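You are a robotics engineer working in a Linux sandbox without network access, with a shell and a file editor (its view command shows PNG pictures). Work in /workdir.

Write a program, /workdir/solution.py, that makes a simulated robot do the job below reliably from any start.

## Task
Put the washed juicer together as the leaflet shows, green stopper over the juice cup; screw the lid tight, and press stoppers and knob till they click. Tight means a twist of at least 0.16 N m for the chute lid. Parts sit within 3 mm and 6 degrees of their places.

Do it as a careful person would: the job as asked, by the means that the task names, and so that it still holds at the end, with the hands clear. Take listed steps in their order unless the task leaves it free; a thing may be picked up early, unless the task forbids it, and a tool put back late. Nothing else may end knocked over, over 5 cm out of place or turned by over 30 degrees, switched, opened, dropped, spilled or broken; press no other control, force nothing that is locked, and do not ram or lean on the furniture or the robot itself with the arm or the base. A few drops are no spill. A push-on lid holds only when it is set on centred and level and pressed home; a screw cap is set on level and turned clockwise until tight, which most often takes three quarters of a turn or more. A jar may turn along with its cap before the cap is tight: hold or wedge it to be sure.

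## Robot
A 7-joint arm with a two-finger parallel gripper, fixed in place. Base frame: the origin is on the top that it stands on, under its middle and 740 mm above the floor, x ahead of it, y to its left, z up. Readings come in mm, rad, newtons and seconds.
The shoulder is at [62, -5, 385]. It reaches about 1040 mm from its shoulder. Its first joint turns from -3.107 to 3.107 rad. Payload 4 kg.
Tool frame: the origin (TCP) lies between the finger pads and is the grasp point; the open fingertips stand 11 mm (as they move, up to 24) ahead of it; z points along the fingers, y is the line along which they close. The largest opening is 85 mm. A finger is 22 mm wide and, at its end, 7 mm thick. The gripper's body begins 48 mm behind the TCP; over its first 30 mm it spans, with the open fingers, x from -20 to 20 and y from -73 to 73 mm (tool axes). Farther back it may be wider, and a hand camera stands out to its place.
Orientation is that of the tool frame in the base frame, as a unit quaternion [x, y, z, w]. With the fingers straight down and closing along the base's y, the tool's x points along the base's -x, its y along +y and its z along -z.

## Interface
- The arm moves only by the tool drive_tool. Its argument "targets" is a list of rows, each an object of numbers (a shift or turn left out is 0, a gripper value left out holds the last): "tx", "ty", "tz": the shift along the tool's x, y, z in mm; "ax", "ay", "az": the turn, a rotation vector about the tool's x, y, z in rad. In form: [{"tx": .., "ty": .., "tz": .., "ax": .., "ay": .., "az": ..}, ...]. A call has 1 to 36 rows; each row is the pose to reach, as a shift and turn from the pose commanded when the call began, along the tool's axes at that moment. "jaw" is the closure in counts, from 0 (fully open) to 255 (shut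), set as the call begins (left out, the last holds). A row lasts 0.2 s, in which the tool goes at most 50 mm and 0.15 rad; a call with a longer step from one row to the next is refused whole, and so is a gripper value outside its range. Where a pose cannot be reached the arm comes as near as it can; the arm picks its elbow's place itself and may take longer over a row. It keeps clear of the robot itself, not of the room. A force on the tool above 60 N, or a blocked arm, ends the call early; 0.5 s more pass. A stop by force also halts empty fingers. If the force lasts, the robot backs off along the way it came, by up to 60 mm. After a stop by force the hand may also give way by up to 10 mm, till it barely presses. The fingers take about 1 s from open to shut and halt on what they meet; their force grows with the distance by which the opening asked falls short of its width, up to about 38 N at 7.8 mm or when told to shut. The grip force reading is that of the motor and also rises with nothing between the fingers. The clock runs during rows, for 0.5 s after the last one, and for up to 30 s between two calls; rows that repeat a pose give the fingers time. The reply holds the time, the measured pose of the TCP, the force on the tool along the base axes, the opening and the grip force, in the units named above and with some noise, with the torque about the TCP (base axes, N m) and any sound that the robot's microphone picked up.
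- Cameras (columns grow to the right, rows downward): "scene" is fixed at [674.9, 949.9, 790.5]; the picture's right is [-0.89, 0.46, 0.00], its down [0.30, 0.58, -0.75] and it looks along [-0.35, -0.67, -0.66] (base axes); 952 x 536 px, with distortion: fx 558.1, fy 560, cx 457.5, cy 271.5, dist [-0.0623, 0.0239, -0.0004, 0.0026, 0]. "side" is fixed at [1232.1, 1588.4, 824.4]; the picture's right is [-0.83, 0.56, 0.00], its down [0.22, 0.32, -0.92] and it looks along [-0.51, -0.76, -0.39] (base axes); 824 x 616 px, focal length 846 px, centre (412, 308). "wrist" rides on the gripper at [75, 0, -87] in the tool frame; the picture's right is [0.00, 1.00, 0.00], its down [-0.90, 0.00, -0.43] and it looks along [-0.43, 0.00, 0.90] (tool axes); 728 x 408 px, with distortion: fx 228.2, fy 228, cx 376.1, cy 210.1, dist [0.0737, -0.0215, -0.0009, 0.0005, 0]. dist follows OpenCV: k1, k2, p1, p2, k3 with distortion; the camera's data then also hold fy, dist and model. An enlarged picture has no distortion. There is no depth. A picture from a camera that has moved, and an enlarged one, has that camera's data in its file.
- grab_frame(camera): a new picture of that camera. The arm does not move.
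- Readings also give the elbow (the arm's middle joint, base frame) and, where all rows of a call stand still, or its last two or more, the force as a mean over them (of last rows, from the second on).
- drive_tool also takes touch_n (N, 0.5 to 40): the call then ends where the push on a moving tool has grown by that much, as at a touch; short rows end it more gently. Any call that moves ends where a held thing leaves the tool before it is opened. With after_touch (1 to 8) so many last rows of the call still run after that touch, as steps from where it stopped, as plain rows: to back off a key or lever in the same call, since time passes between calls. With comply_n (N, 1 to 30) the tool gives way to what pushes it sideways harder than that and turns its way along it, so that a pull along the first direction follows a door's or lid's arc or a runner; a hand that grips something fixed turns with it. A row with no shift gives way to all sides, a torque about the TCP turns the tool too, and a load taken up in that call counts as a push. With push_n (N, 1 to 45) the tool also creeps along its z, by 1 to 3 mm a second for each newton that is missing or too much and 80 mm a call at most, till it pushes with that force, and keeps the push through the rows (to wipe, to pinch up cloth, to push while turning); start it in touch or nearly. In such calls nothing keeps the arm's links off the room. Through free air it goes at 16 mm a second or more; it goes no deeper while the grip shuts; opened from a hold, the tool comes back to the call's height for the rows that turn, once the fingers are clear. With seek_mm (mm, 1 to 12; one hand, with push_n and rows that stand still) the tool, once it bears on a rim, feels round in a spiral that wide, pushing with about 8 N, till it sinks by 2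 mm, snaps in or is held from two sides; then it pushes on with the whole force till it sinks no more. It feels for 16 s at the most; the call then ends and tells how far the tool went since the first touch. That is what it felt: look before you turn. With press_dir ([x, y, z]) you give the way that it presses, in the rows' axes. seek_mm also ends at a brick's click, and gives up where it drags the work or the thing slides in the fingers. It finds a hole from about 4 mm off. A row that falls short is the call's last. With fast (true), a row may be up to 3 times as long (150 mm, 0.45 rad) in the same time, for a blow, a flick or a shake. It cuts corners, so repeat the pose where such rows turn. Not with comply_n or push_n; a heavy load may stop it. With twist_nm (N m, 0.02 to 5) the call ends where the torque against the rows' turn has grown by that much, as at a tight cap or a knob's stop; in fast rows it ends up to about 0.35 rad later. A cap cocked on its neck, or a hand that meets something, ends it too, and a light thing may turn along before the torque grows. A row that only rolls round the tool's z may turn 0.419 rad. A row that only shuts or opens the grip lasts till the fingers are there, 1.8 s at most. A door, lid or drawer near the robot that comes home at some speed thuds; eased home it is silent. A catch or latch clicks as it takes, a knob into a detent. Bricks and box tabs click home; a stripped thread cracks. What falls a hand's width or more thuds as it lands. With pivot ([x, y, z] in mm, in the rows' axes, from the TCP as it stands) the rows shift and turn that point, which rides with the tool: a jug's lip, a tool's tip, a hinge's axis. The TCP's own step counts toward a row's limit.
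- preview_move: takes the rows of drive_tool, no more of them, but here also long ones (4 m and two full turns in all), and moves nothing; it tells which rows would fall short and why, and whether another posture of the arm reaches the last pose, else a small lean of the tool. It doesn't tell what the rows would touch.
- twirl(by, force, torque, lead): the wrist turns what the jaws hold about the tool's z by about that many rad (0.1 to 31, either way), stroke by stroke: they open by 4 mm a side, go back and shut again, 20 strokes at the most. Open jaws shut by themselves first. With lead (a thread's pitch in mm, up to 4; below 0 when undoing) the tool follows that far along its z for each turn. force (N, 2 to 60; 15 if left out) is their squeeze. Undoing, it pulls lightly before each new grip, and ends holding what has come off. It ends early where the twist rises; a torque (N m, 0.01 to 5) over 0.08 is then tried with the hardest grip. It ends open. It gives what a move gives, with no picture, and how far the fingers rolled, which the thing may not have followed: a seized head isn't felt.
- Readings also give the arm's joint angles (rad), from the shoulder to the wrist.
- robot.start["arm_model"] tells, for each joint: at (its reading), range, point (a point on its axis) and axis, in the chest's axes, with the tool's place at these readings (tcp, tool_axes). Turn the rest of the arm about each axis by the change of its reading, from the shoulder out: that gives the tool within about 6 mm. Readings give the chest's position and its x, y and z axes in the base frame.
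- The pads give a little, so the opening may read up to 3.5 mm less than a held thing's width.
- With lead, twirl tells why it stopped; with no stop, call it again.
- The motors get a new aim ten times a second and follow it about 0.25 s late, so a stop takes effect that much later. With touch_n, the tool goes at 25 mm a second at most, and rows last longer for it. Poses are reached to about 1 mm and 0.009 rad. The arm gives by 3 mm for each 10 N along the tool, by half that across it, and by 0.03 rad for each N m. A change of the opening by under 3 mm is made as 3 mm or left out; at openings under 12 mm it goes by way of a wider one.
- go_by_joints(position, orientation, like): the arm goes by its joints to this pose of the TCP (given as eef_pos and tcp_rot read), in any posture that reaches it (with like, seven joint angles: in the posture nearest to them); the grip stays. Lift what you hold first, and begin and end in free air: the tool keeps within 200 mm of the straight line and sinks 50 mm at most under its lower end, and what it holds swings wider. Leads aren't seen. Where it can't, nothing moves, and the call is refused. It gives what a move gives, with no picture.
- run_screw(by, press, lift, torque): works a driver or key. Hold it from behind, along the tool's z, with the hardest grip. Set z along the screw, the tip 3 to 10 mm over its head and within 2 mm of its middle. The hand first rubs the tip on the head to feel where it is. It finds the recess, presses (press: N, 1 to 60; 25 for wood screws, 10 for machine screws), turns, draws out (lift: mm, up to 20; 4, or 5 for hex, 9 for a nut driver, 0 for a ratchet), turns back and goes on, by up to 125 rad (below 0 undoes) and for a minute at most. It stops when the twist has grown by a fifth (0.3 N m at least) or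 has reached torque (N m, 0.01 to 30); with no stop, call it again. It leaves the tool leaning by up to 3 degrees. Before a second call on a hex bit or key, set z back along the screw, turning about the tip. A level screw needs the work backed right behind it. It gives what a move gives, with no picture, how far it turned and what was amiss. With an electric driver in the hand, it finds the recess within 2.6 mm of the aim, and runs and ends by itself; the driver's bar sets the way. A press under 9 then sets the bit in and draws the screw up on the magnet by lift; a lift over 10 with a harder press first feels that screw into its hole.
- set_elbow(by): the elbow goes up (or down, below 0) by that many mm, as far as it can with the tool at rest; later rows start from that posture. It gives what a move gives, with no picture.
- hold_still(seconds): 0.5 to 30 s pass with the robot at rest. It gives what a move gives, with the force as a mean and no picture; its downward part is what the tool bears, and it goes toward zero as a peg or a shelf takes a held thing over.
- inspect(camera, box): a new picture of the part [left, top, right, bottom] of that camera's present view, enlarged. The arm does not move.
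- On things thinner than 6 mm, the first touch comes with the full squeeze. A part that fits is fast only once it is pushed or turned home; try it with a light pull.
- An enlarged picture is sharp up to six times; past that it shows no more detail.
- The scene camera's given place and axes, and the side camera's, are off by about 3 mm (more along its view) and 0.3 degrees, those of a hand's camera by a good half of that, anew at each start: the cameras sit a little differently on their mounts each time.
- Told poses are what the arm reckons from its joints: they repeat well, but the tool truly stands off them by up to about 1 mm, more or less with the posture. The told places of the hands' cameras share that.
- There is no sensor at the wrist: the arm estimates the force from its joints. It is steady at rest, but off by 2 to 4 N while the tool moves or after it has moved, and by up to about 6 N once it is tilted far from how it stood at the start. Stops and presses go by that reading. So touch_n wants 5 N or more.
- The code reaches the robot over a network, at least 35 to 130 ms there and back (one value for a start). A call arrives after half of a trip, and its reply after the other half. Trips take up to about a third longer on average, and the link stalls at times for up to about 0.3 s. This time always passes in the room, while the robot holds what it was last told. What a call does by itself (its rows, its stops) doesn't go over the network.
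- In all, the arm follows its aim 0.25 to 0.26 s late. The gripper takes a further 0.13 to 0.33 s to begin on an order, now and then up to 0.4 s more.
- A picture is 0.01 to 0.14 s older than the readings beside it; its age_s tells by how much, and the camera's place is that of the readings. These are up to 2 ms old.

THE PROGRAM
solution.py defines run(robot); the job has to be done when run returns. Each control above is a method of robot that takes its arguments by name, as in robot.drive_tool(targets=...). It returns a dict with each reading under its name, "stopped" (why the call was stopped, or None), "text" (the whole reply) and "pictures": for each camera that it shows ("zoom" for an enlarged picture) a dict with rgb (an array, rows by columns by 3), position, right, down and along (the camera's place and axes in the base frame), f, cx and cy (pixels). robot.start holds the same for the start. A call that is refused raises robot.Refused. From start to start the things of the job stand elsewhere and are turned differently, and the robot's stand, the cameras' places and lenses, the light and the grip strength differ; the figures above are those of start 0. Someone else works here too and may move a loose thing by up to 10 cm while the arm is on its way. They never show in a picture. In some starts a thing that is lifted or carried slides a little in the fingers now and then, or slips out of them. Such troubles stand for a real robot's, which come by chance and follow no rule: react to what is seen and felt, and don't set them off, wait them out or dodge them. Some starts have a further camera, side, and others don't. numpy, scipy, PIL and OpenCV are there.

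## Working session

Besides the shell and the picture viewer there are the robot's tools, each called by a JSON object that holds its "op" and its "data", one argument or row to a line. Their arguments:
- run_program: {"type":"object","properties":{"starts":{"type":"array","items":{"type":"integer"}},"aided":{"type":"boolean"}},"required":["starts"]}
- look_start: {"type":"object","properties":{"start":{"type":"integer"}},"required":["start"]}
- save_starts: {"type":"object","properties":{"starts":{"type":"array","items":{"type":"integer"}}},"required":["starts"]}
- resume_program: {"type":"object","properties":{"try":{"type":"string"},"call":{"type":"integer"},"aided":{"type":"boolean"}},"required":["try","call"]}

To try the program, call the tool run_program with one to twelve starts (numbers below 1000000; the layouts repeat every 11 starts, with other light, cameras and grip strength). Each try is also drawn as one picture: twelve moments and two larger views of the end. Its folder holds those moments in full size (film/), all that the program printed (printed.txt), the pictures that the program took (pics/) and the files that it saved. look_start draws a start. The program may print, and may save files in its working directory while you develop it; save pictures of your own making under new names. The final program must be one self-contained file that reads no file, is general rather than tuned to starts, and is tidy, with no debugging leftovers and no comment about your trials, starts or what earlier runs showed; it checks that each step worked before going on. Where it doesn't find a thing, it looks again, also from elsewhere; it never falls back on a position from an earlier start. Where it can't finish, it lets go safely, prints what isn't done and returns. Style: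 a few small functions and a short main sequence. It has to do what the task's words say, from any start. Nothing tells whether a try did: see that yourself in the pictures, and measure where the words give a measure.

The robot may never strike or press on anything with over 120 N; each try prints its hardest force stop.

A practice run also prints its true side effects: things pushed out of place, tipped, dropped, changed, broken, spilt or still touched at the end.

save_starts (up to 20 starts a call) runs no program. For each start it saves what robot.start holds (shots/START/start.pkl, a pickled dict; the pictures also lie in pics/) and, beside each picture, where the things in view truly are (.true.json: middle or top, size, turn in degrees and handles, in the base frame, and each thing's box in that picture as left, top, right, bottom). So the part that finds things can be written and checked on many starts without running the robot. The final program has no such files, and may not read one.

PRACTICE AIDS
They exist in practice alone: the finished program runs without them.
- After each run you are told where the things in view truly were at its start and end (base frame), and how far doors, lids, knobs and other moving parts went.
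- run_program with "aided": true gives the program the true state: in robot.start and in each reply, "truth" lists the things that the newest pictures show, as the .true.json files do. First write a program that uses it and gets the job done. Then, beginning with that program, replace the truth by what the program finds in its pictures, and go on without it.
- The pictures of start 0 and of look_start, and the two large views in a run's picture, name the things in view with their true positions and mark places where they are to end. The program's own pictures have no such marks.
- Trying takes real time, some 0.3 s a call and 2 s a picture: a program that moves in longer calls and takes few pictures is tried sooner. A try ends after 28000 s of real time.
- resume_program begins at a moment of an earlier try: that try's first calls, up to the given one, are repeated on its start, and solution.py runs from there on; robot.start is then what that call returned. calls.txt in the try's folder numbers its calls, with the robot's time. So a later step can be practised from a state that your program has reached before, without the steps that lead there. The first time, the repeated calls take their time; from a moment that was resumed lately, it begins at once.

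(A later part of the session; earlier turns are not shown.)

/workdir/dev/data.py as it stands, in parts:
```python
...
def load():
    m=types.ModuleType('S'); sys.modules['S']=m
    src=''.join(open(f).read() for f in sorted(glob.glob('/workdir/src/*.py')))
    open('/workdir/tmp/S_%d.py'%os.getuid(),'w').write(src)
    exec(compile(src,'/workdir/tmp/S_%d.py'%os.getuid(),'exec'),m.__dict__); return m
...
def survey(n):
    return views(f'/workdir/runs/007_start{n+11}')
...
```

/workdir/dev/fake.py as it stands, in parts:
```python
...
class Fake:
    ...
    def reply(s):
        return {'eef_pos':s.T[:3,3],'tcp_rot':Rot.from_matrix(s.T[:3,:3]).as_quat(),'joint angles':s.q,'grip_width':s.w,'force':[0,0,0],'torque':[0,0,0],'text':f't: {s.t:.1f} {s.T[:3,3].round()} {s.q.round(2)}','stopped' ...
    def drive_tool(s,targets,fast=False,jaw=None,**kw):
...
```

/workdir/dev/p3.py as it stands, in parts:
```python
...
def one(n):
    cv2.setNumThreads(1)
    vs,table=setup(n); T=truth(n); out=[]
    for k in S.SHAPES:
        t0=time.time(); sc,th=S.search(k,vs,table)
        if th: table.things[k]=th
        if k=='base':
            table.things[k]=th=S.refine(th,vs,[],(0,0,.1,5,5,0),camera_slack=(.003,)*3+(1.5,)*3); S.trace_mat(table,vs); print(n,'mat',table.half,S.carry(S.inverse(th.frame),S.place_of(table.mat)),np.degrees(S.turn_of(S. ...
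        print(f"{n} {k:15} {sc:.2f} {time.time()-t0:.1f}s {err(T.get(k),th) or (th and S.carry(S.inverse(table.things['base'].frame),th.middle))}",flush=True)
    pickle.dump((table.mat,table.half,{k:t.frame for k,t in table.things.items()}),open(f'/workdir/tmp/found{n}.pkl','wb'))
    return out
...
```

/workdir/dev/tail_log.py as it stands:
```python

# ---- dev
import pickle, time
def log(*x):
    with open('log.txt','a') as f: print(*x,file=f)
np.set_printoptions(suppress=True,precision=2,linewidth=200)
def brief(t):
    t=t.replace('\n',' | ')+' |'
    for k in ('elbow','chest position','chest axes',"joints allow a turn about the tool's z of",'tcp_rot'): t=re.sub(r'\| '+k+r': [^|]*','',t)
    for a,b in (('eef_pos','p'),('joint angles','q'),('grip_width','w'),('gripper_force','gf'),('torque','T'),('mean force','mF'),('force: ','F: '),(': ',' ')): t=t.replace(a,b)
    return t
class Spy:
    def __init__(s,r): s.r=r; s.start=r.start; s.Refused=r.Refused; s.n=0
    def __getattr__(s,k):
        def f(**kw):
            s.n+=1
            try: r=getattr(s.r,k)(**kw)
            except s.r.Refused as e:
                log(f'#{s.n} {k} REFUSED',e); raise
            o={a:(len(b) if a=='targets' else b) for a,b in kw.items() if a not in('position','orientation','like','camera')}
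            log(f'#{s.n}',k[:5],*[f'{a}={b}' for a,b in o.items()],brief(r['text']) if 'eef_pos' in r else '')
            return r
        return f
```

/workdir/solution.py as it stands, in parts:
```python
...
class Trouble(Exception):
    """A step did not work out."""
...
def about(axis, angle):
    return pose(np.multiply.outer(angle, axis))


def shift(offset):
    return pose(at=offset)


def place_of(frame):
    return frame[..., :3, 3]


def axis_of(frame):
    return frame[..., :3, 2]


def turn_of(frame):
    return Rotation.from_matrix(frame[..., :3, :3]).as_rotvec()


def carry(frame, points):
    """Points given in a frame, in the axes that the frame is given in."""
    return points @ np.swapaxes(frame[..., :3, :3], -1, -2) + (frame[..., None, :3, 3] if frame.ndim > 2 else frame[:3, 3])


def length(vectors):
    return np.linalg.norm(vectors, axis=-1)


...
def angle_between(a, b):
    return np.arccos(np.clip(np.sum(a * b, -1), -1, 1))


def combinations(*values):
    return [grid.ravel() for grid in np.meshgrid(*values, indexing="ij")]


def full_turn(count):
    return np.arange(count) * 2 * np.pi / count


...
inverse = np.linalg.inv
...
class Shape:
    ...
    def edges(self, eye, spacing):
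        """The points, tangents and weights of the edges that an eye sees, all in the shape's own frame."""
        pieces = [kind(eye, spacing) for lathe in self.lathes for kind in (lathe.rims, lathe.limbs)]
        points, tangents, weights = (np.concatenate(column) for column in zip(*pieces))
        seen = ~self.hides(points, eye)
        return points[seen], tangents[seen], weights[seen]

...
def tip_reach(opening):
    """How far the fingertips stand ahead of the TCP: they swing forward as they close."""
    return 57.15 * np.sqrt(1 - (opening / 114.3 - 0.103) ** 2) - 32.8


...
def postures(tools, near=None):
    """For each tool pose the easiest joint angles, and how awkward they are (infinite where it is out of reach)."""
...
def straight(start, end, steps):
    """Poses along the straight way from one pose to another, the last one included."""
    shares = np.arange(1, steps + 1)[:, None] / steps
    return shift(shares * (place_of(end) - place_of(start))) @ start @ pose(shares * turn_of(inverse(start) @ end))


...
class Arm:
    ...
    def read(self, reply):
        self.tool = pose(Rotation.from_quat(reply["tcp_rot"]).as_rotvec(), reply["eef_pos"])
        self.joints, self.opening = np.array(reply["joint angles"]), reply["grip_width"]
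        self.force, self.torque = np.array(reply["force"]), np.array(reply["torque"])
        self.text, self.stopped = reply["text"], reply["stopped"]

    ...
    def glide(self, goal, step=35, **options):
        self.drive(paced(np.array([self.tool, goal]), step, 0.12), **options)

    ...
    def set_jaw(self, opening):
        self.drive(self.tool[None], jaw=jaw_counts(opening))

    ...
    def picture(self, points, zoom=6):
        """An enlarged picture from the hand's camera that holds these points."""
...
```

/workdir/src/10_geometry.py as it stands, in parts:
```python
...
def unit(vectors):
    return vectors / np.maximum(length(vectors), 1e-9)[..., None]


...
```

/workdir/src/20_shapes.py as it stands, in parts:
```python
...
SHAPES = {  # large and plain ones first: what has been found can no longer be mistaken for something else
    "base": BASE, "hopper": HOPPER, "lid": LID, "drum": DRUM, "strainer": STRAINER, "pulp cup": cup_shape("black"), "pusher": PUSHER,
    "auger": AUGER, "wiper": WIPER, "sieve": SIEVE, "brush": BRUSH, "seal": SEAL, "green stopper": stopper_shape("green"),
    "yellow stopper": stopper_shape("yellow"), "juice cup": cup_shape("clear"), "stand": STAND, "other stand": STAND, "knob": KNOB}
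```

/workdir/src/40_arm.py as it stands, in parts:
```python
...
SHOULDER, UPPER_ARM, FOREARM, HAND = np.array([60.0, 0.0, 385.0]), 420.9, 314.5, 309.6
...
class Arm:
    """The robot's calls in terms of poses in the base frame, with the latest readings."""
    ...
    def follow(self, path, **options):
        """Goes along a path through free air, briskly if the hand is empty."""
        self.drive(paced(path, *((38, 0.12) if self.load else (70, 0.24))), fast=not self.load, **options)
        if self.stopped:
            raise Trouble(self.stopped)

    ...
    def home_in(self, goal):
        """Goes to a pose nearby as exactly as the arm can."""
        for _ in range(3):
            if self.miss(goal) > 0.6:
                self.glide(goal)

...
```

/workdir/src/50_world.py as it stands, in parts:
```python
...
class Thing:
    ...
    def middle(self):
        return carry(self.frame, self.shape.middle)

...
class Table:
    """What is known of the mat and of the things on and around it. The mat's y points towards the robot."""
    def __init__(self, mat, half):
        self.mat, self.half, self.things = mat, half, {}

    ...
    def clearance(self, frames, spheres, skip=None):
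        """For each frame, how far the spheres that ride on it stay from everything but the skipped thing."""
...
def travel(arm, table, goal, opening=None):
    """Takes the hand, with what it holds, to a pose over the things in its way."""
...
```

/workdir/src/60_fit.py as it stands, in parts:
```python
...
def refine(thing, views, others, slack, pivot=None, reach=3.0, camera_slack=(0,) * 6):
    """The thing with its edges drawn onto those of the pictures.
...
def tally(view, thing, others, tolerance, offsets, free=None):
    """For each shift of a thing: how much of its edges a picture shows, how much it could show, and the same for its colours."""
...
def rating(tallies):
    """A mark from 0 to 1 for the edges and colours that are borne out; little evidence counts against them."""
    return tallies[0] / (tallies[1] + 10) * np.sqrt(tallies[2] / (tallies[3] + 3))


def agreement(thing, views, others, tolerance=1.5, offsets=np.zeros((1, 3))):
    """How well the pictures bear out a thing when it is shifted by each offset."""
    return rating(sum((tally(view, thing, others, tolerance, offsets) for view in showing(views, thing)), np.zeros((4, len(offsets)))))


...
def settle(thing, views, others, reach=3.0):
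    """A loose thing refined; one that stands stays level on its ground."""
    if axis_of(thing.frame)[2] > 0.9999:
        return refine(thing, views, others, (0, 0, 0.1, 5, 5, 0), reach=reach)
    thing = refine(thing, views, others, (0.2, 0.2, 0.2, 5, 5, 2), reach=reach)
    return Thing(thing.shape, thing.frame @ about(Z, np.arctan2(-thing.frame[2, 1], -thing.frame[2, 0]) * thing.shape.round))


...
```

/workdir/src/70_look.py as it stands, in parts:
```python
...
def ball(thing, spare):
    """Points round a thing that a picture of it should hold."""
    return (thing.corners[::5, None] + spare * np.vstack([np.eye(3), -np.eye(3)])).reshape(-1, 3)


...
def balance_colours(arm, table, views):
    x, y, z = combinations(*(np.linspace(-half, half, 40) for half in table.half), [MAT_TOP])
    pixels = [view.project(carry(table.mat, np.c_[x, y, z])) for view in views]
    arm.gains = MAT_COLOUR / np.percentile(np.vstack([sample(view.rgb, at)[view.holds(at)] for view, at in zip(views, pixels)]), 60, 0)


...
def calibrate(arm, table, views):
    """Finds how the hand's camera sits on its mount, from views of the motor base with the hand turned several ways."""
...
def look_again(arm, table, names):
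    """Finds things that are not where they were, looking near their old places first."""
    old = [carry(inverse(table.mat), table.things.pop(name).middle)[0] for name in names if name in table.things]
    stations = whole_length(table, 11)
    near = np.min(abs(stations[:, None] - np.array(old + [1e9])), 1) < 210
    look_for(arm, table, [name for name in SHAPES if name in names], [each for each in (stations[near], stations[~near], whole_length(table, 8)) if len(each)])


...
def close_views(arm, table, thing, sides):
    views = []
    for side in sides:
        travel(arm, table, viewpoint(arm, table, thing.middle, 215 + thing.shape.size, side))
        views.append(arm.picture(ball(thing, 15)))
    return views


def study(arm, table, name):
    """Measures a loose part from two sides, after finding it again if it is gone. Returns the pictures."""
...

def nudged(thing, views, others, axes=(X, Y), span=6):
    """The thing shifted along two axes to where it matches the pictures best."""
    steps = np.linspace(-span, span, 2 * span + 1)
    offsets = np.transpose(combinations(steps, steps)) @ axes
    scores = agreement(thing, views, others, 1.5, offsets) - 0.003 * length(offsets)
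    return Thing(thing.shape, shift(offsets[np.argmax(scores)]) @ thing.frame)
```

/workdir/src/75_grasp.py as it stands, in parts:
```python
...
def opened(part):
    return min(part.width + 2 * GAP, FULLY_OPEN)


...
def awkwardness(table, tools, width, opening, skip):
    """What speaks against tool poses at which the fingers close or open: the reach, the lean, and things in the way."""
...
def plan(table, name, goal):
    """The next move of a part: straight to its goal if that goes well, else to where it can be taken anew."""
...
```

```bash
cd /workdir && cat > src/80_handle.py <<'EOF'

# ---------------------------------------------------------------- picking up and putting down

def check_surroundings(arm, table, name):
    """Looks round a part for loose things that are not where they were; finds them again, and tells whether any had moved."""
    centre = table.things[name].middle
    view = arm.picture(centre + 200 * np.vstack([np.eye(3)[:2], -np.eye(3)[:2]]))
    nearby = {other: thing for other, thing in table.things.items() if other not in table.fitted and length(thing.middle - centre) < 230}
    doubtful = [other for other, thing in nearby.items() if missing(thing, view, table.others(other))]
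    log('doubtful', doubtful)  #dev
    if doubtful:
        look_again(arm, table, doubtful)
    return bool(doubtful)


def missing(thing, view, others):
    tallies = tally(view, thing, others, 2.5, np.zeros((1, 3)))[:, 0]
    whole = thing.shape.edges(carry(inverse(thing.frame), place_of(view.camera)))[2].sum()
    return tallies[1] > 0.4 * whole and rating(tallies) < 0.22


def pick_up(arm, table, name, hold, views):
    """Closes on a part, after a last look from just before it, and lifts it."""
    part, thing, others = PARTS[name], table.things[name], table.others(name)
    travel(arm, table, thing.frame @ hold @ shift(-Z * BACK_OFF), opened(part))
    if check_surroundings(arm, table, name):
        raise Trouble("things near it have moved")
    view = arm.picture(ball(thing, 15))
    thing = table.things[name] = settle(thing, views + [view], others, 1.5)
    log('before', name, agreement(thing, [view], others), thing.middle, axis_of(thing.frame))  #dev
    if missing(thing, view, others):
        raise Trouble("it has moved")
    grasp = thing.frame @ hold
    arm.home_in(grasp @ shift(-Z * BACK_OFF))
    arm.glide(grasp, touch_n=9)
    if arm.stopped:
        raise Trouble("the fingers met something")
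    arm.home_in(grasp)
    arm.set_jaw(part.width - part.squeeze)
    if not max(1.2, part.width - 5.5) < arm.opening < part.width + 3:
        raise Trouble(f"the fingers closed to {arm.opening} mm")
    held = inverse(arm.tool) @ thing.frame
    arm.load = Thing(thing.shape, shift(Y * (inverse(hold) - held)[1, 3]) @ held)
    del table.things[name]
    arm.follow(straight(arm.tool, shift(Z * 50) @ arm.tool, 3)[np.r_[0, 0:3]] if False else np.array([arm.tool, shift(Z * 50) @ arm.tool]))


def check_load(arm, name):
    """Measures how the part sits in the fingers, where it may have slid or swung."""
    part, thing = PARTS[name], Thing(arm.load.shape, arm.tool @ arm.load.frame)
    view = arm.picture(ball(thing, 12))
    pads = arm.tool @ shift(Z * (tip_reach(part.width) - 8))
    swung = [Thing(thing.shape, pads @ about(Y, angle) @ inverse(pads) @ thing.frame) for angle in (0, 0.1, -0.1, 0.2, -0.2, 0.35, -0.35)]
    best = 0, None
    for guess in swung:
        guess = nudged(guess, [view], [], pads[:3, [0, 2]].T, 8)
        guess = refine(guess, [view], [], (0.015, 0.06, 0.015, 2, 0.4, 2), pads, 1.5)
        score = agreement(guess, [view], [], 1)[0]
        best = (score, guess) if score > 1.07 * best[0] else best
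    log('load', name, round(best[0], 2), 'moved', place_of(inverse(pads) @ best[1].frame @ inverse(thing.frame) @ pads), turn_of(inverse(pads) @ best[1].frame @ inverse(thing.frame) @ pads) * 57.3)  #dev
    if best[0] > 0.25:
        arm.load = Thing(thing.shape, inverse(arm.tool) @ best[1].frame)


def entry_height(table, shape, goal):
    """How far above its goal a part that comes straight down first nears anything."""
    lifts = np.arange(0, 100, 2.0)
    gaps = table.clearance(shift(np.outer(lifts, Z)) @ goal, (shape.corners, np.zeros(len(shape.corners))))
    return lifts[gaps < 4].max(initial=0)


def put_down(arm, table, name, goal):
    """Lowers the part in the fingers to its goal until it bears, and lets go."""
    part, shape = PARTS[name], SHAPES[name]
    entry = entry_height(table, shape, goal)
    travel(arm, table, shift(Z * (entry + 20)) @ goal @ inverse(arm.load.frame))
    check_load(arm, name)
    seated = goal @ inverse(arm.load.frame)
    arm.home_in(shift(Z * (entry + 3)) @ seated)
    arm.glide(shift(-Z * 4) @ seated, step=4, touch_n=7)
    log('down', name, 'entry', entry, 'off', place_of(arm.tool) - place_of(seated))  #dev
    table.things[name], arm.load = Thing(shape, arm.tool @ arm.load.frame), None
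    arm.set_jaw(opened(part) - 4)
    arm.glide(arm.tool @ shift(-Z * BACK_OFF))


def press(arm, table, name):
    """Presses a part home with the shut fingers."""
    thing = table.things[name]
    azimuth, lean, roll = combinations(full_turn(8), [0, 0.15, 0.3], full_turn(12))
    tools = (shift(carry(thing.frame, Z * thing.shape.height)) @ about(Z, azimuth) @ about(Y, np.pi + lean) @ about(Z, roll + azimuth)
             @ shift(-Z * tip_reach(0)))
    on_top = tools[np.argmin(awkwardness(table, tools, 0, 0, name) + 10 * lean + postures(tools, arm.joints)[1])]
    travel(arm, table, shift(Z * 25) @ on_top, 0)
    arm.set_jaw(0)
    arm.glide(shift(-Z * 25) @ on_top, step=3, touch_n=35)
    log('pressed', name, place_of(arm.tool) - place_of(on_top))  #dev
    arm.glide(shift(Z * 40) @ on_top)


def measure(arm, table, name):
    thing, others = table.things[name], table.others(name)
    across = table.things["base"].frame[:3, 1]
    views = close_views(arm, table, thing, [Z - 0.6 * across, Z + 0.3 * across])
    thing = refine(thing, views, others, (0.05, 0.05, 0.05, 3, 3, 3), reach=2.5)
    base = inverse(table.things["base"].frame) @ thing.frame
    log('measured', name, agreement(thing, views, others), place_of(base), turn_of(base) * 57.3, 'tilt', angle_between(axis_of(base), Z) * 57.3)  #dev
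    return thing


def goal_of(table, name):
    return table.things[PARTS[name].on].frame @ shift(PARTS[name].at)


def fit_part(arm, table, name):
    """Brings a part to its place, by way of the mat if it has to be taken anew."""
    for _ in range(6):
        try:
            views = study(arm, table, name)
            hold, goal, final = plan(table, name, goal_of(table, name))
            pick_up(arm, table, name, hold, views)
            put_down(arm, table, name, goal)
            if final:
                table.fitted.append(name)
                if PARTS[name].finish == "press":
                    press(arm, table, name)
                measure(arm, table, name)
                table.things[name] = Thing(SHAPES[name], goal)
                return
        except Trouble as trouble:
            print(f"{name}: {trouble}")
            log(f"{name}: {trouble}")  #dev
            arm.set_jaw(opened(PARTS[name]))
            arm.glide(arm.tool @ shift(-Z * 40))
            if name not in table.things:
                look_again(arm, table, [name])
    raise Trouble(f"the {name} is not in place")
EOF
python3 - <<'EOF'
s=open('/workdir/src/80_handle.py').read()
s=s.replace("straight(arm.tool, shift(Z * 50) @ arm.tool, 3)[np.r_[0, 0:3]] if False else ","")
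open('/workdir/src/80_handle.py','w').write(s)
s=open('/workdir/src/50_world.py').read()
s=s.replace("self.mat, self.half, self.things = mat, half, {}","self.mat, self.half, self.things, self.fitted = mat, half, {}, []")
open('/workdir/src/50_world.py','w').write(s)
s=open('/workdir/src/70_look.py').read()
s=s.replace("""    steps = np.linspace(-span, span, 2 * span + 1)
""","""    steps = np.arange(-span, span + 0.1, 0.8 if span < 7 else 1)
""").replace("agreement(thing, views, others, 1.5, offsets) - 0.003","agreement(thing, views, others, 1, offsets) - 0.003").replace("span=6):","span=4.8):")
open('/workdir/src/70_look.py','w').write(s)
EOF
cat > dev/build.sh <<'EOF'
#!/bin/bash
cd /workdir; if [ -n "$1" ]; then cat src/*.py dev/tail_log.py "$@" > solution.py; else cat src/*.py | grep -v '#dev$' > solution.py; fi
python3 -c "import ast;ast.parse(open('solution.py').read())"
EOF
sleep 420; grep -E "BAD|mat|knob|stand|real" tmp/p3.txt | sort -s -n -k1,1; awk '{for(i=2;i<=NF;i++) if ($i ~ /^0\.[0-9][0-9]$/ && $(i+1) ~ /s$/ && $i<0.5) print}' tmp/p3.txt
```

```text
0 mat [449.06 179.09] [ -0.21 -49.97 -12.  ] 0.13025279404937715
0 stand           0.68 3.1s [ 100.03 -160.12    5.  ]
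0 other stand     0.63 2.3s [ -99.62 -160.15    5.  ]
0 knob            0.51 25.0s e [-3.5  1.3  0.8] tilt 103/90 low 0.3 BAD
1 mat [449.81 179.36] [ -1.26 -49.43 -12.  ] 0.14818655383566967
1 stand           0.78 2.0s [  99.9  -160.37    5.  ]
1 other stand     0.68 2.5s [-100.29 -160.22    5.  ]
1 knob            0.62 7.5s e [ 1.6 -2.   2. ] tilt 14/0 low 11.8 BAD
2 mat [448.89 178.  ] [  0.13 -49.72 -12.  ] -0.002501388237440296
2 green stopper   0.53 7.3s e [ 0.2 -1.4 -0.4] tilt 70/90 low 11.9 BAD
2 juice cup       0.57 12.2s e [ 2.3  0.7 -0.9] tilt 178/0 low 10.7 BAD
2 stand           0.69 2.4s [ -99.39 -159.16    5.  ]
2 other stand     0.66 2.6s [ 100.27 -159.23    5.  ]
2 knob            0.54 24.9s e [ 0.8 -0.4 -0.4] tilt 0/0 low 12.0
3 mat [449.99 179.43] [ -0.66 -49.89 -12.  ] 0.022773866409786587
3 yellow stopper  0.61 6.9s e [-1.2 -0.1  2.1] tilt 103/90 low 11.7 BAD
3 stand           0.61 2.9s [ 100.04 -160.51    5.  ]
3 other stand     0.60 3.2s [-100.15 -160.5     5.  ]
3 knob            0.51 27.0s e [-4.4 -0.6 -0.5] tilt 0/0 low 12.0
4 mat [449.73 178.74] [ -0.46 -50.02 -12.  ] 0.025113290019125354
4 stand           0.68 3.0s [  99.72 -159.83    5.  ]
4 other stand     0.68 3.1s [-100.13 -159.86    5.  ]
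4 knob            0.50 25.3s e [-3.   3.6 -0.5] tilt 0/0 low 12.0 BAD
5 mat [438.03 178.03] [ 10.69 -49.09 -12.  ] 0.007022615505710524
5 pusher          0.55 17.1s e [-4.3 -1.5  0.4] tilt 95/86 low -4.2 BAD
5 stand           0.67 2.0s [-100.27 -158.69    5.  ]
5 other stand     0.65 2.6s [  99.66 -158.91    5.  ]
5 knob            0.61 2.5s e [-2.4  0.  -0.4] tilt 0/0 low 12.0
6 mat [449.89 178.67] [ -0.85 -49.82 -12.  ] 0.052497112346382185
6 stand           0.68 2.6s [ -99.97 -159.82    5.  ]
6 other stand     0.66 3.3s [  99.64 -159.85    5.  ]
6 knob            0.50 19.3s e [-2.5  1.8 -0.4] tilt 0/0 low 12.0
7 mat [449.45 178.99] [ -0.95 -50.18 -12.  ] -0.06491002305205608
7 green stopper   0.62 6.7s e [1.5 0.4 2.4] tilt 109/90 low 11.2 BAD
7 stand           0.70 3.1s [  99.91 -159.96    5.  ]
7 other stand     0.60 2.7s [-100.02 -159.88    5.  ]
7 knob            0.59 8.0s e [ 0.9  1.2 -0.1] tilt 39/35 low 0.0
8 mat [449.5  178.81] [ -0.99 -49.36 -12.  ] 0.013344347659677456
8 stand           0.63 1.7s [  99.91 -159.61    5.  ]
8 other stand     0.60 1.4s [-100.   -159.67    5.  ]
8 knob            0.47 18.5s e [ 0.4 -0.7 -0.4] tilt 0/0 low 0.0
9 mat [449.38 178.88] [ -2.   -49.52 -12.  ] 0.06975989365139772
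9 yellow stopper  0.54 7.7s e [0.1 0.6 3.2] tilt 107/90 low 12.1 BAD
9 stand           0.78 1.5s [ 100.29 -160.29    5.  ]
9 other stand     0.66 1.8s [ -99.81 -160.13    5.  ]
9 knob            0.58 2.6s e [ 1.1  0.5 -0.5] tilt 0/0 low 12.0
10 mat [450.27 178.9 ] [ -0.64 -49.66 -12.  ] -0.06693858570572558
2 pusher          0.49 13.1s e [ 1.4 -1.   0. ] tilt 0/0 low 12.0
2 brush           0.48 12.3s e [ 1.1 -0.4 -1. ] tilt 0/0 low 12.0
4 brush           0.48 23.9s e [-0.7  1.3 -1. ] tilt 0/0 low 12.0
5 brush           0.45 23.4s e [-1.8 -0.6 -1. ] tilt 0/0 low 12.0
6 brush           0.48 13.5s e [-1.6 -1.3 -1. ] tilt 0/0 low 12.0
6 juice cup       0.47 31.2s e [-1.4 -1.3 -0.5] tilt 0/0 low 12.0
8 knob            0.47 18.5s e [ 0.4 -0.7 -0.4] tilt 0/0 low 0.0
```

```bash
cd /workdir && sleep 45; tail -22 tmp/p3.txt; cat > dev/t_cached.py <<'EOF'
import json,glob
def layout_of(robot):
    h=[t for t in robot.start['truth'] if 'auger' in t['name'] or 'hopper' in t['name']][0]
    for n in range(11):
        for t in json.load(open(f'/workdir/shots/{n}/pics/000_scene.true.json'))['things']:
            if t['name']==h['name'] and length(np.subtract(t['centre'],h['centre']))<2: return n
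def cached_table(robot,arm):
    n=layout_of(robot); mat,half,F=pickle.load(open(f'/workdir/tmp/found{n}.pkl','rb'))
    table=Table(F['base']@shift((0,-50,-12)),np.array([450.,180])); table.things={k:Thing(SHAPES[k],f) for k,f in F.items()}
    j=table.things['juice cup']
    if j.frame[2,2]<0: table.things['juice cup']=Thing(j.shape,shift(np.r_[j.middle[:2],12]))
    views=survey(arm,table,[-200,200]); balance_colours(arm,table,views); calibrate(arm,table,views)
    log('layout',n,'cam',place_of(arm.camera_error),turn_of(arm.camera_error)*1e3,arm.gains)
    return table
def dump(v): return dict(rgb=v.rgb,f=v.f,centre=v.centre,told=v.told,opening=v.opening)
EOF
cat > dev/t_study.py <<'EOF'
def run(robot):
    arm=Arm(Spy(robot)); table=cached_table(robot,arm); out={}
    for name in sorted(PARTS,key=lambda k:carry(inverse(table.mat),table.things[k].middle)[0]):
        thing=table.things[name]
        sideways = np.cross(Z, unit((thing.middle - SHOULDER) * [1, 1, 0]))
        sideways *= np.sign(sideways @ (place_of(arm.tool) - thing.middle)) or 1
        try: out[name]=[dump(v) for v in close_views(arm, table, thing, [Z + 0.6 * sideways, Z - 0.6 * sideways])]
        except Trouble as t: log(name,t); print(name,t)
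    pickle.dump(dict(views=out,error=arm.camera_error,gains=arm.gains,base=table.things['base'].frame),open('study.pkl','wb'))
EOF
dev/build.sh dev/t_cached.py dev/t_study.py; sed -i "s/'joint angles':s.q,/'joint angles':s.q,'elbow':S.SHOULDER+[0,0,400],/" dev/fake.py
```

```text
10 hopper          0.76 1.0s e [ 0.3 -0.8  0. ] tilt 0/0 low 12.0
10 lid             0.76 1.4s e [ 0.4 -1.1  0. ] tilt 0/0 low 12.0
10 drum            0.73 3.2s e [ 0.3 -0.2 -0.5] tilt 0/0 low 12.0
10 strainer        0.64 1.1s e [-1.2  0.2 -0.5] tilt 0/0 low 12.0
10 pulp cup        0.66 1.6s e [ 0.  -1.2 -0.5] tilt 0/0 low 12.0
10 pusher          0.62 4.8s e [-0.5 -0.5 -0.4] tilt 90/86 low -1.3
10 auger           0.58 1.0s e [-0.3 -0.5  0. ] tilt 0/0 low 12.0
10 wiper           0.64 1.5s e [-0.1  0.7  0. ] tilt 0/0 low 12.0
10 sieve           0.76 1.1s e [-0.1 -0.7  0. ] tilt 0/0 low 12.0
10 brush           0.51 18.7s e [ 0.3 -0.6 -1. ] tilt 0/0 low 12.0
10 seal            0.49 6.3s e [-0.8 -0.6 -0.4] tilt 86/90 low -1.7
10 green stopper   0.59 7.1s e [-1.2 -0.2 -0.2] tilt 93/90 low 11.1
10 yellow stopper  0.62 5.4s e [-0.4 -1.2 -0.9] tilt 88/90 low 11.1
10 juice cup       0.51 20.6s e [-2.6  0.6 -0.5] tilt 0/0 low 12.0
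10 stand           0.69 1.4s [-100.47 -159.94    5.  ]
10 other stand     0.67 1.5s [  99.25 -160.      5.  ]
10 knob            0.53 12.4s e [-0.8 -0.4 -0.4] tilt 0/0 low 12.0


real	10m18.303s
user	18m42.231s
sys	0m5.578s
```

{"op": "run_program", "data": {
  "starts": [22,24,25,26,29,30],
  "aided": true
}}

```text
start 22: the program ran to its end; ended at 112 s after 77 calls; force stops 0; side effects: none; picture: runs/008_start22/film.png
truly, at the start (base frame, mm): clear juice cup middle [421.0, 72.0, 55.0], turned -2.0 degrees; black pulp cup middle [520.0, -215.0, 55.0], turned 103.0 degrees; green froth sieve middle [525.0, 506.0, 27.0], turned 40.0 degrees; juicer drum middle [198.0, -204.0, 40.0], turned -97.0 degrees; orange shaft seal middle [491.0, 4.0, 22.0], turned -166.0 degrees; grey wiper frame middle [412.0, -236.0, 45.0], turned 8.0 degrees; mesh strainer middle [452.0, -70.0, 52.0], turned 101.0 degrees; brown auger middle [523.0, 290.0, 48.0], turned -133.0 degrees; red hopper middle [218.0, 476.0, 32.0], turned -143.0 degrees; black pusher middle [391.0, 594.0, 19.0], turned -161.0 degrees; mesh brush middle [442.0, 492.0, 61.0], turned 90.0 degrees; green juice stopper middle [378.0, -128.0, 21.0], turned 99.0 degrees; yellow pulp stopper middle [425.0, 136.0, 21.0], turned -162.0 degrees; chute lid middle [237.0, 327.0, 68.0], turned 90.0 degrees; speed knob middle [552.0, -45.0, 13.0], turned 96.0 degrees; juicer motor base middle [302.0, 97.0, 88.0], turned 90.0 degrees
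truly, at the end (base frame, mm): clear juice cup middle [421.0, 72.0, 55.0], turned -2.0 degrees; black pulp cup middle [520.0, -215.0, 55.0], turned 103.0 degrees; green froth sieve middle [525.0, 506.0, 27.0], turned 40.0 degrees; juicer drum middle [198.0, -204.0, 40.0], turned -97.0 degrees; orange shaft seal middle [491.0, 4.0, 22.0], turned -166.0 degrees; grey wiper frame middle [412.0, -236.0, 45.0], turned 8.0 degrees; mesh strainer middle [452.0, -70.0, 52.0], turned 101.0 degrees; brown auger middle [523.0, 290.0, 48.0], turned -133.0 degrees; red hopper middle [218.0, 476.0, 32.0], turned -143.0 degrees; black pusher middle [391.0, 594.0, 19.0], turned -161.0 degrees; mesh brush middle [442.0, 492.0, 61.0], turned 90.0 degrees; green juice stopper middle [378.0, -128.0, 21.0], turned 99.0 degrees; yellow pulp stopper middle [425.0, 136.0, 21.0], turned -162.0 degrees; chute lid middle [237.0, 327.0, 68.0], turned 90.0 degrees; speed knob middle [552.0, -45.0, 13.0], turned 96.0 degrees; mineral cartridge middle [152.0, 811.0, 43.0], turned -90.0 degrees

start 24: the program ran to its end; ended at 108 s after 77 calls; force stops 0; side effects: none; picture: runs/008_start24/film.png
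truly, at the start (base frame, mm): clear juice cup middle [518.0, 507.0, 55.0], turned -142.0 degrees; black pulp cup middle [430.0, -280.0, 55.0], turned -74.0 degrees; green froth sieve middle [366.0, 617.0, 21.0], turned -113.0 degrees; juicer drum middle [198.0, -188.0, 40.0], turned 100.0 degrees; orange shaft seal middle [482.0, 231.0, 22.0], turned -128.0 degrees; grey wiper frame middle [365.0, -142.0, 45.0], turned -178.0 degrees; mesh strainer middle [519.0, -82.0, 52.0], turned 36.0 degrees; brown auger middle [463.0, 351.0, 48.0], turned 5.0 degrees; red hopper middle [189.0, 514.0, 32.0], turned 84.0 degrees; black pusher middle [401.0, 499.0, 59.0], turned 92.0 degrees; mesh brush middle [442.0, 542.0, 61.0], turned 90.0 degrees; green juice stopper middle [335.0, -226.0, 21.0], turned 37.0 degrees; yellow pulp stopper middle [452.0, 184.0, 21.0], turned -177.0 degrees; chute lid middle [237.0, 377.0, 68.0], turned 90.0 degrees; speed knob middle [513.0, 43.0, 22.0], turned -56.0 degrees; juicer motor base middle [302.0, 147.0, 88.0], turned 90.0 degrees
truly, at the end (base frame, mm): clear juice cup middle [518.0, 507.0, 55.0], turned -142.0 degrees; black pulp cup middle [430.0, -280.0, 55.0], turned -74.0 degrees; green froth sieve middle [366.0, 617.0, 21.0], turned -113.0 degrees; juicer drum middle [198.0, -188.0, 40.0], turned 100.0 degrees; orange shaft seal middle [482.0, 231.0, 22.0], turned -128.0 degrees; grey wiper frame middle [365.0, -142.0, 45.0], turned -178.0 degrees; mesh strainer middle [519.0, -82.0, 52.0], turned 36.0 degrees; brown auger middle [463.0, 351.0, 48.0], turned 5.0 degrees; red hopper middle [189.0, 514.0, 32.0], turned 84.0 degrees; black pusher middle [401.0, 499.0, 59.0], turned 92.0 degrees; mesh brush middle [442.0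, 542.0, 61.0], turned 90.0 degrees; green juice stopper middle [335.0, -226.0, 21.0], turned 37.0 degrees; yellow pulp stopper middle [452.0, 184.0, 21.0], turned -177.0 degrees; chute lid middle [237.0, 377.0, 68.0], turned 90.0 degrees; speed knob middle [513.0, 43.0, 22.0], turned -56.0 degrees; mineral cartridge middle [152.0, 861.0, 43.0], turned -90.0 degrees

start 25: the program ran to its end; ended at 107 s after 75 calls; force stops 0; side effects: none; picture: runs/008_start25/film.png
truly, at the start (base frame, mm): clear juice cup middle [481.0, 438.0, 55.0], turned 176.0 degrees; black pulp cup middle [528.0, -193.0, 55.0], turned -46.0 degrees; green froth sieve middle [512.0, 715.0, 21.0], turned -102.0 degrees; juicer drum middle [292.0, -53.0, 40.0], turned 90.0 degrees; orange shaft seal middle [480.0, 250.0, 22.0], turned -15.0 degrees; grey wiper frame middle [427.0, -53.0, 45.0], turned 90.0 degrees; mesh strainer middle [542.0, -32.0, 52.0], turned -2.0 degrees; brown auger middle [504.0, 565.0, 48.0], turned -76.0 degrees; red hopper middle [287.0, 622.0, 32.0], turned 90.0 degrees; black pusher middle [396.0, 633.0, 59.0], turned 4.0 degrees; mesh brush middle [492.0, 642.0, 61.0], turned 90.0 degrees; green juice stopper middle [590.0, 54.0, 13.0], turned 4.0 degrees; yellow pulp stopper middle [482.0, 371.0, 21.0], turned -165.0 degrees; chute lid middle [257.0, 497.0, 68.0], turned 7.0 degrees; speed knob middle [448.0, 43.0, 22.0], turned 173.0 degrees; leaflet middle [70.0, 454.0, 133.0], turned 89.0 degrees
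truly, at the end (base frame, mm): clear juice cup middle [481.0, 438.0, 55.0], turned 176.0 degrees; black pulp cup middle [528.0, -193.0, 55.0], turned -46.0 degrees; green froth sieve middle [512.0, 715.0, 21.0], turned -102.0 degrees; juicer drum middle [292.0, -53.0, 40.0], turned 90.0 degrees; orange shaft seal middle [480.0, 250.0, 22.0], turned -15.0 degrees; grey wiper frame middle [427.0, -53.0, 45.0], turned 90.0 degrees; mesh strainer middle [542.0, -32.0, 52.0], turned -2.0 degrees; brown auger middle [504.0, 565.0, 48.0], turned -76.0 degrees; red hopper middle [287.0, 622.0, 32.0], turned 90.0 degrees; black pusher middle [396.0, 633.0, 59.0], turned 4.0 degrees; mesh brush middle [492.0, 642.0, 61.0], turned 90.0 degrees; green juice stopper middle [590.0, 54.0, 13.0], turned 4.0 degrees; yellow pulp stopper middle [482.0, 371.0, 21.0], turned -165.0 degrees; chute lid middle [257.0, 497.0, 68.0], turned 7.0 degrees; speed knob middle [448.0, 43.0, 22.0], turned 173.0 degrees; sealing ring middle [372.0, 1058.0, 19.0], turned -90.0 degrees

start 26: the program ran to its end; ended at 105 s after 75 calls; force stops 0; side effects: none; picture: runs/008_start26/film.png
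truly, at the start (base frame, mm): clear juice cup middle [575.0, 73.0, 55.0], turned 66.0 degrees; black pulp cup middle [219.0, -510.0, 55.0], turned -56.0 degrees; green froth sieve middle [727.0, 224.0, 25.0], turned 56.0 degrees; juicer drum middle [57.0, -272.0, 40.0], turned -133.0 degrees; orange shaft seal middle [656.0, -118.0, 11.0], turned 45.0 degrees; grey wiper frame middle [100.0, -417.0, 45.0], turned -130.0 degrees; mesh strainer middle [225.0, -358.0, 52.0], turned 62.0 degrees; brown auger middle [598.0, -47.0, 48.0], turned 148.0 degrees; red hopper middle [602.0, 240.0, 32.0], turned 132.0 degrees; black pusher middle [655.0, 8.0, 59.0], turned -154.0 degrees; mesh brush middle [731.0, 106.0, 61.0], turned 45.0 degrees; green juice stopper middle [312.0, -377.0, 21.0], turned 175.0 degrees; yellow pulp stopper middle [354.0, -253.0, 21.0], turned -110.0 degrees; chute lid middle [477.0, 158.0, 68.0], turned 133.0 degrees; speed knob middle [503.0, -225.0, 22.0], turned 11.0 degrees; juicer motor base middle [353.0, -74.0, 88.0], turned 45.0 degrees
truly, at the end (base frame, mm): clear juice cup middle [575.0, 73.0, 55.0], turned 66.0 degrees; black pulp cup middle [219.0, -510.0, 55.0], turned -56.0 degrees; green froth sieve middle [727.0, 224.0, 25.0], turned 56.0 degrees; juicer drum middle [57.0, -272.0, 40.0], turned -133.0 degrees; orange shaft seal middle [656.0, -118.0, 11.0], turned 45.0 degrees; grey wiper frame middle [100.0, -417.0, 45.0], turned -130.0 degrees; mesh strainer middle [225.0, -358.0, 52.0], turned 62.0 degrees; brown auger middle [598.0, -47.0, 48.0], turned 148.0 degrees; red hopper middle [602.0, 240.0, 32.0], turned 132.0 degrees; black pusher middle [655.0, 8.0, 59.0], turned -154.0 degrees; mesh brush middle [731.0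, 106.0, 61.0], turned 45.0 degrees; green juice stopper middle [312.0, -377.0, 21.0], turned 175.0 degrees; yellow pulp stopper middle [354.0, -253.0, 21.0], turned -110.0 degrees; chute lid middle [477.0, 158.0, 68.0], turned 133.0 degrees; speed knob middle [503.0, -225.0, 22.0], turned 11.0 degrees; mineral cartridge middle [752.0, 537.0, 43.0], turned -135.0 degrees

start 29: the program ran to its end; ended at 105 s after 79 calls; force stops 0; side effects: none; picture: runs/008_start29/film.png
truly, at the start (base frame, mm): clear juice cup middle [651.0, 78.0, 55.0], turned 113.0 degrees; black pulp cup middle [294.0, -513.0, 55.0], turned 112.0 degrees; green froth sieve middle [742.0, 154.0, 27.0], turned 177.0 degrees; juicer drum middle [180.0, -202.0, 40.0], turned 44.0 degrees; orange shaft seal middle [657.0, -190.0, 11.0], turned 46.0 degrees; grey wiper frame middle [302.0, -265.0, 45.0], turned -50.0 degrees; mesh strainer middle [327.0, -405.0, 52.0], turned -47.0 degrees; brown auger middle [688.0, -46.0, 48.0], turned -127.0 degrees; red hopper middle [626.0, 261.0, 32.0], turned 83.0 degrees; black pusher middle [776.0, 11.0, 59.0], turned 179.0 degrees; mesh brush middle [802.0, 106.0, 61.0], turned 45.0 degrees; green juice stopper middle [183.0, -423.0, 21.0], turned 131.0 degrees; yellow pulp stopper middle [467.0, -200.0, 21.0], turned 132.0 degrees; chute lid middle [540.0, 134.0, 68.0], turned 45.0 degrees; speed knob middle [539.0, -302.0, 15.0], turned 87.0 degrees; leaflet middle [345.0, 252.0, 133.0], turned 41.0 degrees
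truly, at the end (base frame, mm): clear juice cup middle [651.0, 78.0, 55.0], turned 113.0 degrees; black pulp cup middle [294.0, -513.0, 55.0], turned 112.0 degrees; green froth sieve middle [742.0, 154.0, 27.0], turned 177.0 degrees; juicer drum middle [180.0, -202.0, 40.0], turned 44.0 degrees; orange shaft seal middle [657.0, -190.0, 11.0], turned 46.0 degrees; grey wiper frame middle [302.0, -265.0, 45.0], turned -50.0 degrees; mesh strainer middle [327.0, -405.0, 52.0], turned -47.0 degrees; brown auger middle [688.0, -46.0, 48.0], turned -127.0 degrees; red hopper middle [626.0, 261.0, 32.0], turned 83.0 degrees; black pusher middle [776.0, 11.0, 59.0], turned 179.0 degrees; mesh brush middle [802.0, 106.0, 61.0], turned 45.0 degrees; green juice stopper middle [183.0, -423.0, 21.0], turned 131.0 degrees; yellow pulp stopper middle [467.0, -200.0, 21.0], turned 132.0 degrees; chute lid middle [540.0, 134.0, 68.0], turned 45.0 degrees; speed knob middle [539.0, -302.0, 15.0], turned 87.0 degrees; juicer motor base middle [424.0, -74.0, 88.0], turned 45.0 degrees

start 30: the program ran to its end; ended at 116 s after 78 calls; force stops 0; side effects: none; picture: runs/008_start30/film.png
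truly, at the start (base frame, mm): clear juice cup middle [615.0, 216.0, 55.0], turned -8.0 degrees; black pulp cup middle [577.0, -326.0, 29.0], turned 3.0 degrees; green froth sieve middle [588.0, 426.0, 27.0], turned -88.0 degrees; juicer drum middle [381.0, -204.0, 40.0], turned -168.0 degrees; orange shaft seal middle [570.0, 353.0, 22.0], turned -153.0 degrees; grey wiper frame middle [513.0, -51.0, 45.0], turned -175.0 degrees; mesh strainer middle [640.0, -84.0, 52.0], turned 53.0 degrees; brown auger middle [674.0, 328.0, 48.0], turned -82.0 degrees; red hopper middle [387.0, 572.0, 32.0], turned 90.0 degrees; black pusher middle [511.0, 451.0, 59.0], turned -29.0 degrees; mesh brush middle [592.0, 592.0, 61.0], turned 90.0 degrees; green juice stopper middle [679.0, 83.0, 21.0], turned 91.0 degrees; yellow pulp stopper middle [550.0, 510.0, 21.0], turned -121.0 degrees; chute lid middle [387.0, 427.0, 68.0], turned 90.0 degrees; speed knob middle [696.0, 24.0, 10.0], turned -10.0 degrees; juicer motor base middle [452.0, 197.0, 88.0], turned 90.0 degrees
truly, at the end (base frame, mm): clear juice cup middle [615.0, 216.0, 55.0], turned -8.0 degrees; black pulp cup middle [577.0, -326.0, 29.0], turned 3.0 degrees; green froth sieve middle [588.0, 426.0, 27.0], turned -88.0 degrees; juicer drum middle [381.0, -204.0, 40.0], turned -168.0 degrees; orange shaft seal middle [570.0, 353.0, 22.0], turned -153.0 degrees; grey wiper frame middle [513.0, -51.0, 45.0], turned -175.0 degrees; mesh strainer middle [640.0, -84.0, 52.0], turned 53.0 degrees; brown auger middle [674.0, 328.0, 48.0], turned -82.0 degrees; red hopper middle [387.0, 572.0, 32.0], turned 90.0 degrees; black pusher middle [511.0, 451.0, 59.0], turned -29.0 degrees; mesh brush middle [592.0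, 592.0, 61.0], turned 90.0 degrees; green juice stopper middle [679.0, 83.0, 21.0], turned 91.0 degrees; yellow pulp stopper middle [550.0, 510.0, 21.0], turned -121.0 degrees; chute lid middle [387.0, 427.0, 68.0], turned 90.0 degrees; speed knob middle [696.0, 24.0, 10.0], turned -10.0 degrees; juicer motor base middle [452.0, 197.0, 88.0], turned 90.0 degrees
```

```bash
cd /workdir; ls; wc -l src/*.py dev/*.py
```

```text
dev
pics
runs
shots
solution.py
src
start0
tmp
   81 src/10_geometry.py
  189 src/20_shapes.py
  140 src/30_vision.py
  180 src/40_arm.py
  135 src/50_world.py
  159 src/60_fit.py
  129 src/70_look.py
  113 src/75_grasp.py
  137 src/80_handle.py
   47 dev/data.py
   22 dev/fake.py
   80 dev/lib0.py
   52 dev/meas.py
   16 dev/mont.py
   21 dev/p1.py
   22 dev/p2.py
   30 dev/p3.py
   11 dev/p4.py
   14 dev/prof.py
    9 dev/prof1.py
   15 dev/t_cached.py
    9 dev/t_study.py
   22 dev/t_survey.py
   23 dev/tail_log.py
 1656 total
```

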